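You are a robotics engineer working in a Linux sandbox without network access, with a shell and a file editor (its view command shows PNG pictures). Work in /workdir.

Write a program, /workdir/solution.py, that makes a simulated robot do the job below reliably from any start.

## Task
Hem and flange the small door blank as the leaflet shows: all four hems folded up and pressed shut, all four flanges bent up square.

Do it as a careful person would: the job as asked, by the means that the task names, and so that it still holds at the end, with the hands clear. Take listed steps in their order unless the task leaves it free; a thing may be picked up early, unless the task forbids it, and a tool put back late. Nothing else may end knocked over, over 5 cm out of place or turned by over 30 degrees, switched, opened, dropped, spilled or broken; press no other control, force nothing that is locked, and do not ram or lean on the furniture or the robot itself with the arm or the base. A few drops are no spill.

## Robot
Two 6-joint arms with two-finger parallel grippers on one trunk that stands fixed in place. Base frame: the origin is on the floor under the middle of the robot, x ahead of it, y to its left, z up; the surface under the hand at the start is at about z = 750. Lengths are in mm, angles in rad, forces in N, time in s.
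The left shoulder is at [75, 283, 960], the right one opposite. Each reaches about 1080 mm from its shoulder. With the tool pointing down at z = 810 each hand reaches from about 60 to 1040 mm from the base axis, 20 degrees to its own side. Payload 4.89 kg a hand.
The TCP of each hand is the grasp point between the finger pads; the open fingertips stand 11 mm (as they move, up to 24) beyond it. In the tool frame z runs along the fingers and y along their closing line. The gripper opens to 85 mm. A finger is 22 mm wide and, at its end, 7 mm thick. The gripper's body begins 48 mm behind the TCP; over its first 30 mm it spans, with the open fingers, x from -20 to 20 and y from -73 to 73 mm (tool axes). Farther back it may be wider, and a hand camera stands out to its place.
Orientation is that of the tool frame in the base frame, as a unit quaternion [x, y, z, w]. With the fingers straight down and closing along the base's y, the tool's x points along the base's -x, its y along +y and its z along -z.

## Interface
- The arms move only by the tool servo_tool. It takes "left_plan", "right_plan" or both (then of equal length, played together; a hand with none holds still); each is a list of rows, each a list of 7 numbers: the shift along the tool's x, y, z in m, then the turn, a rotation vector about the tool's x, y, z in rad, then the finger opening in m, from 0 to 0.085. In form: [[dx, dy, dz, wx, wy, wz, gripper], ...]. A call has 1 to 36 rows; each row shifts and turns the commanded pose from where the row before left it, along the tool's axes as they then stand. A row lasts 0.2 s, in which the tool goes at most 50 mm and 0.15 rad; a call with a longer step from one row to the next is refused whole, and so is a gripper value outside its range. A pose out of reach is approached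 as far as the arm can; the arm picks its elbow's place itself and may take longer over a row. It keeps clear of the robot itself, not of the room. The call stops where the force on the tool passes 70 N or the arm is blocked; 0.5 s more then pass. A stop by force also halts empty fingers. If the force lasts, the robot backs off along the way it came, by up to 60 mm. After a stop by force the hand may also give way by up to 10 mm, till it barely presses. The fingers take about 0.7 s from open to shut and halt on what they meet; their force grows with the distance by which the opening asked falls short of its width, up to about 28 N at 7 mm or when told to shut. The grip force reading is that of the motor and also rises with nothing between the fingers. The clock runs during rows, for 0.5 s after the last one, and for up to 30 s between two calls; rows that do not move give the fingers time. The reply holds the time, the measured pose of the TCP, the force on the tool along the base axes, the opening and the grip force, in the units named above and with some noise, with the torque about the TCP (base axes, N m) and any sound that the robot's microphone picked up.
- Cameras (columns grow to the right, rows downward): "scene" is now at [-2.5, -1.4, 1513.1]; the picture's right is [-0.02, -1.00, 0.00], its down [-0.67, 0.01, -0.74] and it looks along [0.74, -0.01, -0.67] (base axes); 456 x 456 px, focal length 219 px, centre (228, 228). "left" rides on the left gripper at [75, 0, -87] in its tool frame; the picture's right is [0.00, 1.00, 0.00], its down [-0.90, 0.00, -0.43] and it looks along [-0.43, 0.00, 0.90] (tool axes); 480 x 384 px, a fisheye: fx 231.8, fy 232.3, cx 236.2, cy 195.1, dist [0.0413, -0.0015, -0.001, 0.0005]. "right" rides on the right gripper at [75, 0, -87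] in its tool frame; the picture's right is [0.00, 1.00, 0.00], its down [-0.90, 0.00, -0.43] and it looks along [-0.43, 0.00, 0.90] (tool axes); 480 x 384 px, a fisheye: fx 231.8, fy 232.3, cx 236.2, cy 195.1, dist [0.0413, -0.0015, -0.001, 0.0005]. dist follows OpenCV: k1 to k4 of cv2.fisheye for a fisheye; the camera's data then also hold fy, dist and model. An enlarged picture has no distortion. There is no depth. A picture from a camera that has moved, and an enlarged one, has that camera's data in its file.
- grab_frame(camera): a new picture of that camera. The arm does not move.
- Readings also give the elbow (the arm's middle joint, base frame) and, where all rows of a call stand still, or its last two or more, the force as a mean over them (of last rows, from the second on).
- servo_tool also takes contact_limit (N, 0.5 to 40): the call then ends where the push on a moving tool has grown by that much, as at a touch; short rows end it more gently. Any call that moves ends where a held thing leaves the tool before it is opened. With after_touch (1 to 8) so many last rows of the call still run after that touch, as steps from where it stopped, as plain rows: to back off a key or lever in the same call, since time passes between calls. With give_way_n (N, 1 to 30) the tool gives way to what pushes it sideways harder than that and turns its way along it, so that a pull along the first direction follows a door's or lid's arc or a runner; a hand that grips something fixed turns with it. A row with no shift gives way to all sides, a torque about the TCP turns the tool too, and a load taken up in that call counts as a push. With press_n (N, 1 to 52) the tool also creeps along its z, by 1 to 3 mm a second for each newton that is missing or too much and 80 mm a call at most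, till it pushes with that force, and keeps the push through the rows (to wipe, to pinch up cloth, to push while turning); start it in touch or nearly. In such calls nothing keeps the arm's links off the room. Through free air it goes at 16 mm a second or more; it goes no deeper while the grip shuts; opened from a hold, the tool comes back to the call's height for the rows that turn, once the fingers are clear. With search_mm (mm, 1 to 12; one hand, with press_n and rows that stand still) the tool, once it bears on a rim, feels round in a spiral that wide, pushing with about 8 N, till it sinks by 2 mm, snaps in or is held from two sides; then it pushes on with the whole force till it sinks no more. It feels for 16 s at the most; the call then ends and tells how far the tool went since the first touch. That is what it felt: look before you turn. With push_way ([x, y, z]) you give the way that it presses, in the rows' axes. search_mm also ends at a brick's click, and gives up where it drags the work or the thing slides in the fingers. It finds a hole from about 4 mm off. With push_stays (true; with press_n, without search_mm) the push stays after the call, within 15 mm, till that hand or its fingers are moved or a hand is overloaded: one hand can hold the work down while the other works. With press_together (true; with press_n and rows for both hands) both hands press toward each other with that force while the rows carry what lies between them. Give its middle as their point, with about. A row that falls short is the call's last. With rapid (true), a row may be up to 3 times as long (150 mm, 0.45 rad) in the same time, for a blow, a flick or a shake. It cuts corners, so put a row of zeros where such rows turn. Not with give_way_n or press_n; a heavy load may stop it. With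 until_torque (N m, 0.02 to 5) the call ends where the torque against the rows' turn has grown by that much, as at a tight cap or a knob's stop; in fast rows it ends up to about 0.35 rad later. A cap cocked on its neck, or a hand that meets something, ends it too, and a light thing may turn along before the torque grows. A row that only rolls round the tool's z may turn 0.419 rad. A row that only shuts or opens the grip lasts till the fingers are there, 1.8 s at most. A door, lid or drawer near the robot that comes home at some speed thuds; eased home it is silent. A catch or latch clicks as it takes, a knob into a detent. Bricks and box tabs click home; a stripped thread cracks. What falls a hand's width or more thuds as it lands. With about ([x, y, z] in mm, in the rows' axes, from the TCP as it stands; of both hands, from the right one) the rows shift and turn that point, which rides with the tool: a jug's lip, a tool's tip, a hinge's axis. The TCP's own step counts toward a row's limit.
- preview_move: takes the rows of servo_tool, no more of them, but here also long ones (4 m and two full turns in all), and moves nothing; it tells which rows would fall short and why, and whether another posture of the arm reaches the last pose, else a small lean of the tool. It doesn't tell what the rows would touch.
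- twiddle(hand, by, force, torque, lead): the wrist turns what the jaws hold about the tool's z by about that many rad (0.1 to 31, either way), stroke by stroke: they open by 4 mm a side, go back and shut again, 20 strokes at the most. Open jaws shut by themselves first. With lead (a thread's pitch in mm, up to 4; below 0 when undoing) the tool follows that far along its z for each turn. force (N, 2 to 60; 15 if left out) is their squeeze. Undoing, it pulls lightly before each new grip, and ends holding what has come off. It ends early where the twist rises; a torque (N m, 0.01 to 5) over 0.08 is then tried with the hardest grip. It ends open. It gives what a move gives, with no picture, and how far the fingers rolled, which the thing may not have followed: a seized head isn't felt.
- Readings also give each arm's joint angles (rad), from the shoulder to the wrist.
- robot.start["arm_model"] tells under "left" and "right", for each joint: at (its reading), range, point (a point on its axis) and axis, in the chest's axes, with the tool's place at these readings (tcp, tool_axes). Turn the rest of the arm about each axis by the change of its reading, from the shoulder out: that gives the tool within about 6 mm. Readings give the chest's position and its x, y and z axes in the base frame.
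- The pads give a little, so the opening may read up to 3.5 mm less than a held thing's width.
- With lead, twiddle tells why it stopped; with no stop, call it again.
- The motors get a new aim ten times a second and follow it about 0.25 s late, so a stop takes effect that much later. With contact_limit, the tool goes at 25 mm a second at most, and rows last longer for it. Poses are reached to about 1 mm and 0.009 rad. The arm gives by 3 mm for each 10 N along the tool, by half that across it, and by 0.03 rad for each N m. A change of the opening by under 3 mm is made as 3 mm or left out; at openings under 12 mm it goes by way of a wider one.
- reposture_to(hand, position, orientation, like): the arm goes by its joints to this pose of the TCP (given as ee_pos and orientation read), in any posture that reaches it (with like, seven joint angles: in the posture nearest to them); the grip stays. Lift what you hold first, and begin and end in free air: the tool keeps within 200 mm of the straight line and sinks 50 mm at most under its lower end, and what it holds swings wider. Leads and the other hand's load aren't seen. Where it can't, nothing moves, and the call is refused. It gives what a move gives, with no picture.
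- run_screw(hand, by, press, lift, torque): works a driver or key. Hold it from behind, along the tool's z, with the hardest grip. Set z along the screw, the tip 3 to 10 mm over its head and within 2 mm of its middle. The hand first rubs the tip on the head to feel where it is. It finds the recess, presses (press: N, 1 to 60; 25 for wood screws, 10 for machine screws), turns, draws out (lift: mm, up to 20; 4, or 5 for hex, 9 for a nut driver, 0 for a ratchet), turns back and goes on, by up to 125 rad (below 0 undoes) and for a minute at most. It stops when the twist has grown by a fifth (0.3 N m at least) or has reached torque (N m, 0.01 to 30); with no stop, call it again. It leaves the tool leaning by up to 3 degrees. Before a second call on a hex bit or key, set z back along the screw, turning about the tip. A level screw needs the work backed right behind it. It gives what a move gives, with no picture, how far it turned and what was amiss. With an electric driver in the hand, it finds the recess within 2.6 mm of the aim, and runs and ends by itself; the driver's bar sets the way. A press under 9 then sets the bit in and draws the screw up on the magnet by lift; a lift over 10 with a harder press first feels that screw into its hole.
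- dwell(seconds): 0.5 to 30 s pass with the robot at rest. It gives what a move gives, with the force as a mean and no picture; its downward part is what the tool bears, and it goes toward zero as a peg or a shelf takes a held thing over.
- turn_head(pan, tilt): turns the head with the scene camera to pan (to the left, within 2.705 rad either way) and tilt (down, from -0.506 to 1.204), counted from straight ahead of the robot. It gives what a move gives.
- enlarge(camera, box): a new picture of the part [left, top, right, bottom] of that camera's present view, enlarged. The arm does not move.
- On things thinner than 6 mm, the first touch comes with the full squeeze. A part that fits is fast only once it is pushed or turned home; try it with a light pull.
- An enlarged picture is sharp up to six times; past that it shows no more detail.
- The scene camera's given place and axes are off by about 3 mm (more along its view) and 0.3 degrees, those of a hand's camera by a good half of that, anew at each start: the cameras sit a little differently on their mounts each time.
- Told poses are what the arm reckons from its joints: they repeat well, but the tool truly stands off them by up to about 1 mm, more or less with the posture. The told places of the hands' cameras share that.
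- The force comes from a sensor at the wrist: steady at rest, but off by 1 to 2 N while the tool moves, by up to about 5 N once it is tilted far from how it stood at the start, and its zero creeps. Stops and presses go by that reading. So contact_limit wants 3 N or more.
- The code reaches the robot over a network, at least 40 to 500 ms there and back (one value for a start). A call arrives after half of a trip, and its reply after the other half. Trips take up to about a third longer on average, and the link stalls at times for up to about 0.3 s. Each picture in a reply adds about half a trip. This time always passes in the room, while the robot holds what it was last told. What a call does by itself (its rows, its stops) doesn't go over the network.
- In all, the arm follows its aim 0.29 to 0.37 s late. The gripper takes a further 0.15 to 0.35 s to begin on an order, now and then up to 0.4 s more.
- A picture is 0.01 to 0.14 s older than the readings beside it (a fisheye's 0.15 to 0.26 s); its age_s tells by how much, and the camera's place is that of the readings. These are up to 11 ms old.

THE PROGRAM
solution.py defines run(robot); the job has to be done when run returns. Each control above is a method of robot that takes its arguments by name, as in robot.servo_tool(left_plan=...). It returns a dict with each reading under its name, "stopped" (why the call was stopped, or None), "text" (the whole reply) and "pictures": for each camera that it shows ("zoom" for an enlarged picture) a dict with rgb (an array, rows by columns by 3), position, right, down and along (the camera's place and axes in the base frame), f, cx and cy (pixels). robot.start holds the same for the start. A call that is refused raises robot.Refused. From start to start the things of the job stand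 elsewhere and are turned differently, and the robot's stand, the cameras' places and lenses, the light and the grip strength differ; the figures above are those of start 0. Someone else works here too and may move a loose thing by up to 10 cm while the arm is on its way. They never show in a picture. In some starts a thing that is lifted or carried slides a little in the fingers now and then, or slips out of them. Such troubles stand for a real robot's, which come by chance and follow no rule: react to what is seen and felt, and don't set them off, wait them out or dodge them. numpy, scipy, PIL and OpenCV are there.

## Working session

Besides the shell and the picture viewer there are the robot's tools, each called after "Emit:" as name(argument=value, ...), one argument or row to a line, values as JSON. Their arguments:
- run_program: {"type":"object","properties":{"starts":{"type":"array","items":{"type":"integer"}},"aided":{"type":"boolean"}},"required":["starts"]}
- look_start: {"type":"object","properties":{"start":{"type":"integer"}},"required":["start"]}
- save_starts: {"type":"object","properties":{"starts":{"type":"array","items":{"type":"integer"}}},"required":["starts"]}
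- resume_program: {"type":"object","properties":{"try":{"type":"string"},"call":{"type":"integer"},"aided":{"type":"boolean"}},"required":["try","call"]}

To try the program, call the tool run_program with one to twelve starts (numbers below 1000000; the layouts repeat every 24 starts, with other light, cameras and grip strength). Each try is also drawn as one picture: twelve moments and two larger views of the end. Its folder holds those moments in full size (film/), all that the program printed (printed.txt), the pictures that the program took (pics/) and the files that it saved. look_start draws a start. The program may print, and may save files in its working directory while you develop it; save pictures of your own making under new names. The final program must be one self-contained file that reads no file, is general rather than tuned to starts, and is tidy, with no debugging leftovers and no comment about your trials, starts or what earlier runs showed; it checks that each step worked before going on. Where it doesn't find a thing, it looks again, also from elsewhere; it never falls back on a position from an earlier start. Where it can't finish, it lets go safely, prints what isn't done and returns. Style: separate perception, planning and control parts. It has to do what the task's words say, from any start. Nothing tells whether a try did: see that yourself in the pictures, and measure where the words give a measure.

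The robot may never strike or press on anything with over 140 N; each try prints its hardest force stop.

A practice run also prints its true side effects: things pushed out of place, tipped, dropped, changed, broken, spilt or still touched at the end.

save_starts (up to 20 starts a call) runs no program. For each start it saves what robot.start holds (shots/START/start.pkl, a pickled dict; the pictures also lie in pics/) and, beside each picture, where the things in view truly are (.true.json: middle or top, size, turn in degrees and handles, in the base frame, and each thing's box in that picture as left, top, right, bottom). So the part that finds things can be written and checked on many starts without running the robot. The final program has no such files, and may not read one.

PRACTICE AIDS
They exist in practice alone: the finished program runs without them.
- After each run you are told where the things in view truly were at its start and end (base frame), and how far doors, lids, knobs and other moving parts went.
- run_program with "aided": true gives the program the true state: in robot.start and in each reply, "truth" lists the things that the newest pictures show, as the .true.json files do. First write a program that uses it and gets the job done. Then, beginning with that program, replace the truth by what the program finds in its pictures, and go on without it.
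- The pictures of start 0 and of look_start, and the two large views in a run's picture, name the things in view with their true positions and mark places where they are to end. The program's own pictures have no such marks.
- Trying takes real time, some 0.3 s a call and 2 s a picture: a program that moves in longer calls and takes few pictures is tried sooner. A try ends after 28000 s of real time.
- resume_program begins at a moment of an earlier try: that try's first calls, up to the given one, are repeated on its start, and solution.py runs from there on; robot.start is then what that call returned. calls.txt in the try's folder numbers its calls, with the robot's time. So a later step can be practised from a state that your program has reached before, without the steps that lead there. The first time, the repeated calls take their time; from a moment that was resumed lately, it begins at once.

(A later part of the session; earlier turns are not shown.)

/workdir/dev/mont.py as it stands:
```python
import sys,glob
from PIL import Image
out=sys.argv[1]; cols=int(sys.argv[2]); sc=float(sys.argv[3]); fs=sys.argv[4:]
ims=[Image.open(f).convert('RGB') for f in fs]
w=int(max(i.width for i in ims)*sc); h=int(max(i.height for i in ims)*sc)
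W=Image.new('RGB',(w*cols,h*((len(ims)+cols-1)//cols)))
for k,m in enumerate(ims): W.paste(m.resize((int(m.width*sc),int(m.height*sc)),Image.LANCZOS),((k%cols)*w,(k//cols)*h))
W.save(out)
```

Emit:
run_program(
  starts=[27,29],
  aided=true,
)

```text
start 27: the program ran to its end; ended at 5 s after 4 calls; force stops 0; side effects: none; picture: runs/026_start27/film.png
truly, at the start (base frame, mm): right side hem of the small door blank middle [671.0, -5.0, 826.0], turned to -0.0 degrees (shut 0.0, open 90.0); right side flange of the small door blank middle [670.0, 17.0, 826.0], turned to -0.0 degrees (shut 0.0, open 90.0); lock end hem of the small door blank middle [550.0, 94.0, 826.0], turned to -0.0 degrees (shut 0.0, open 90.0); lock end flange of the small door blank middle [571.0, 95.0, 826.0], turned to -0.0 degrees (shut 0.0, open 90.0); left side hem of the small door blank middle [663.0, 201.0, 826.0], turned to -0.0 degrees (shut 0.0, open 90.0); left side flange of the small door blank middle [664.0, 180.0, 826.0], turned to -0.0 degrees (shut 0.0, open 90.0); small door blank middle [667.0, 98.0, 826.0], turned -88.0 degrees; cotton rag middle [724.0, 363.0, 765.0], its own corners [[723.0, 423.0, 751.0], [821.0, 371.0, 755.0], [752.0, 303.0, 761.0], [607.0, 409.0, 751.0]], 36% lying open; channel offcut middle [667.0, 98.0, 787.0], turned -88.0 degrees; leaflet middle [841.0, -294.0, 883.0], turned -108.0 degrees; hinge end flange of the small door blank middle [763.0, 102.0, 826.0], turned to -0.0 degrees (shut 0.0, open 90.0); hinge end hem of the small door blank middle [784.0, 103.0, 826.0], turned to -0.0 degrees (shut 0.0, open 90.0)
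truly, at the end (base frame, mm): 
truly, parts that move: right side hem of the small door blank turns from 0 (shut) to 90 (open) degrees: -0 at the start, -0 to -0 on the way, -0 at the end; right side flange of the small door blank turns from 0 (shut) to 90 (open) degrees: -0 at the start, -0 to -0 on the way, -0 at the end; lock end hem of the small door blank turns from 0 (shut) to 90 (open) degrees: -0 at the start, -0 to -0 on the way, -0 at the end; lock end flange of the small door blank turns from 0 (shut) to 90 (open) degrees: -0 at the start, -0 to -0 on the way, -0 at the end; left side hem of the small door blank turns from 0 (shut) to 90 (open) degrees: -0 at the start, -0 to -0 on the way, -0 at the end; left side flange of the small door blank turns from 0 (shut) to 90 (open) degrees: -0 at the start, -0 to -0 on the way, -0 at the end; hinge end flange of the small door blank turns from 0 (shut) to 90 (open) degrees: -0 at the start, -0 to -0 on the way, -0 at the end; hinge end hem of the small door blank turns from 0 (shut) to 90 (open) degrees: -0 at the start, -0 to -0 on the way, -0 at the end

start 29: the program ran to its end; ended at 4 s after 4 calls; force stops 0; side effects: none; picture: runs/026_start29/film.png
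truly, at the start (base frame, mm): lock end hem of the small door blank middle [612.0, -59.0, 826.0], turned to -0.0 degrees (shut 0.0, open 90.0); lock end flange of the small door blank middle [634.0, -60.0, 826.0], turned to -0.0 degrees (shut 0.0, open 90.0); right side hem of the small door blank middle [723.0, -169.0, 826.0], turned to -0.0 degrees (shut 0.0, open 90.0); left side hem of the small door blank middle [736.0, 37.0, 826.0], turned to -0.0 degrees (shut 0.0, open 90.0); right side flange of the small door blank middle [724.0, -148.0, 826.0], turned to -0.0 degrees (shut 0.0, open 90.0); left side flange of the small door blank middle [734.0, 15.0, 826.0], turned to -0.0 degrees (shut 0.0, open 90.0); leaflet middle [757.0, -405.0, 883.0], turned -126.0 degrees; small door blank middle [729.0, -66.0, 826.0], turned -94.0 degrees; channel offcut middle [729.0, -66.0, 787.0], turned -94.0 degrees; cotton rag middle [813.0, 191.0, 765.0], its own corners [[819.0, 251.0, 751.0], [910.0, 189.0, 755.0], [835.0, 128.0, 761.0], [701.0, 249.0, 751.0]], 36% lying open
truly, at the end (base frame, mm): 
truly, parts that move: lock end hem of the small door blank turns from 0 (shut) to 90 (open) degrees: -0 at the start, -0 to -0 on the way, -0 at the end; lock end flange of the small door blank turns from 0 (shut) to 90 (open) degrees: -0 at the start, -0 to -0 on the way, -0 at the end; right side hem of the small door blank turns from 0 (shut) to 90 (open) degrees: -0 at the start, -0 to -0 on the way, -0 at the end; left side hem of the small door blank turns from 0 (shut) to 90 (open) degrees: -0 at the start, -0 to -0 on the way, -0 at the end; right side flange of the small door blank turns from 0 (shut) to 90 (open) degrees: -0 at the start, -0 to -0 on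 the way, -0 at the end; left side flange of the small door blank turns from 0 (shut) to 90 (open) degrees: -0 at the start, -0 to -0 on the way, -0 at the end
```

```bash
cd /workdir && python dev/mont.py pics/m2.png 2 1.4 runs/026_start*/pics/*zoom.png
```

```text
(no output)
```

View /workdir/pics/m2.png

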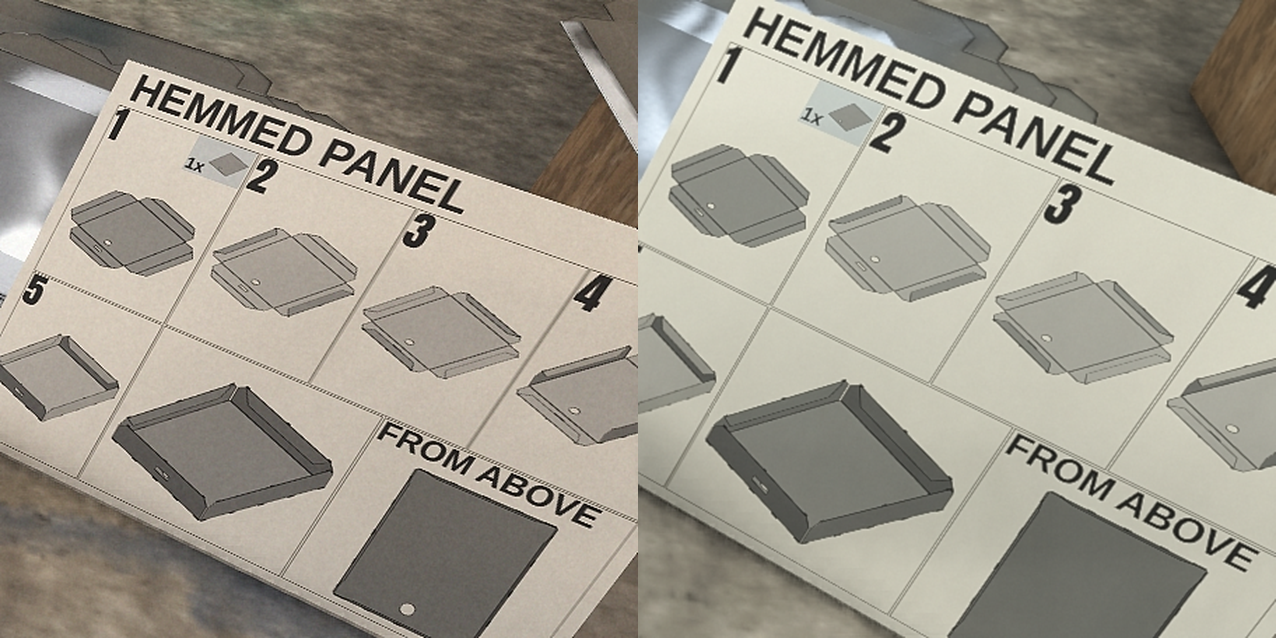

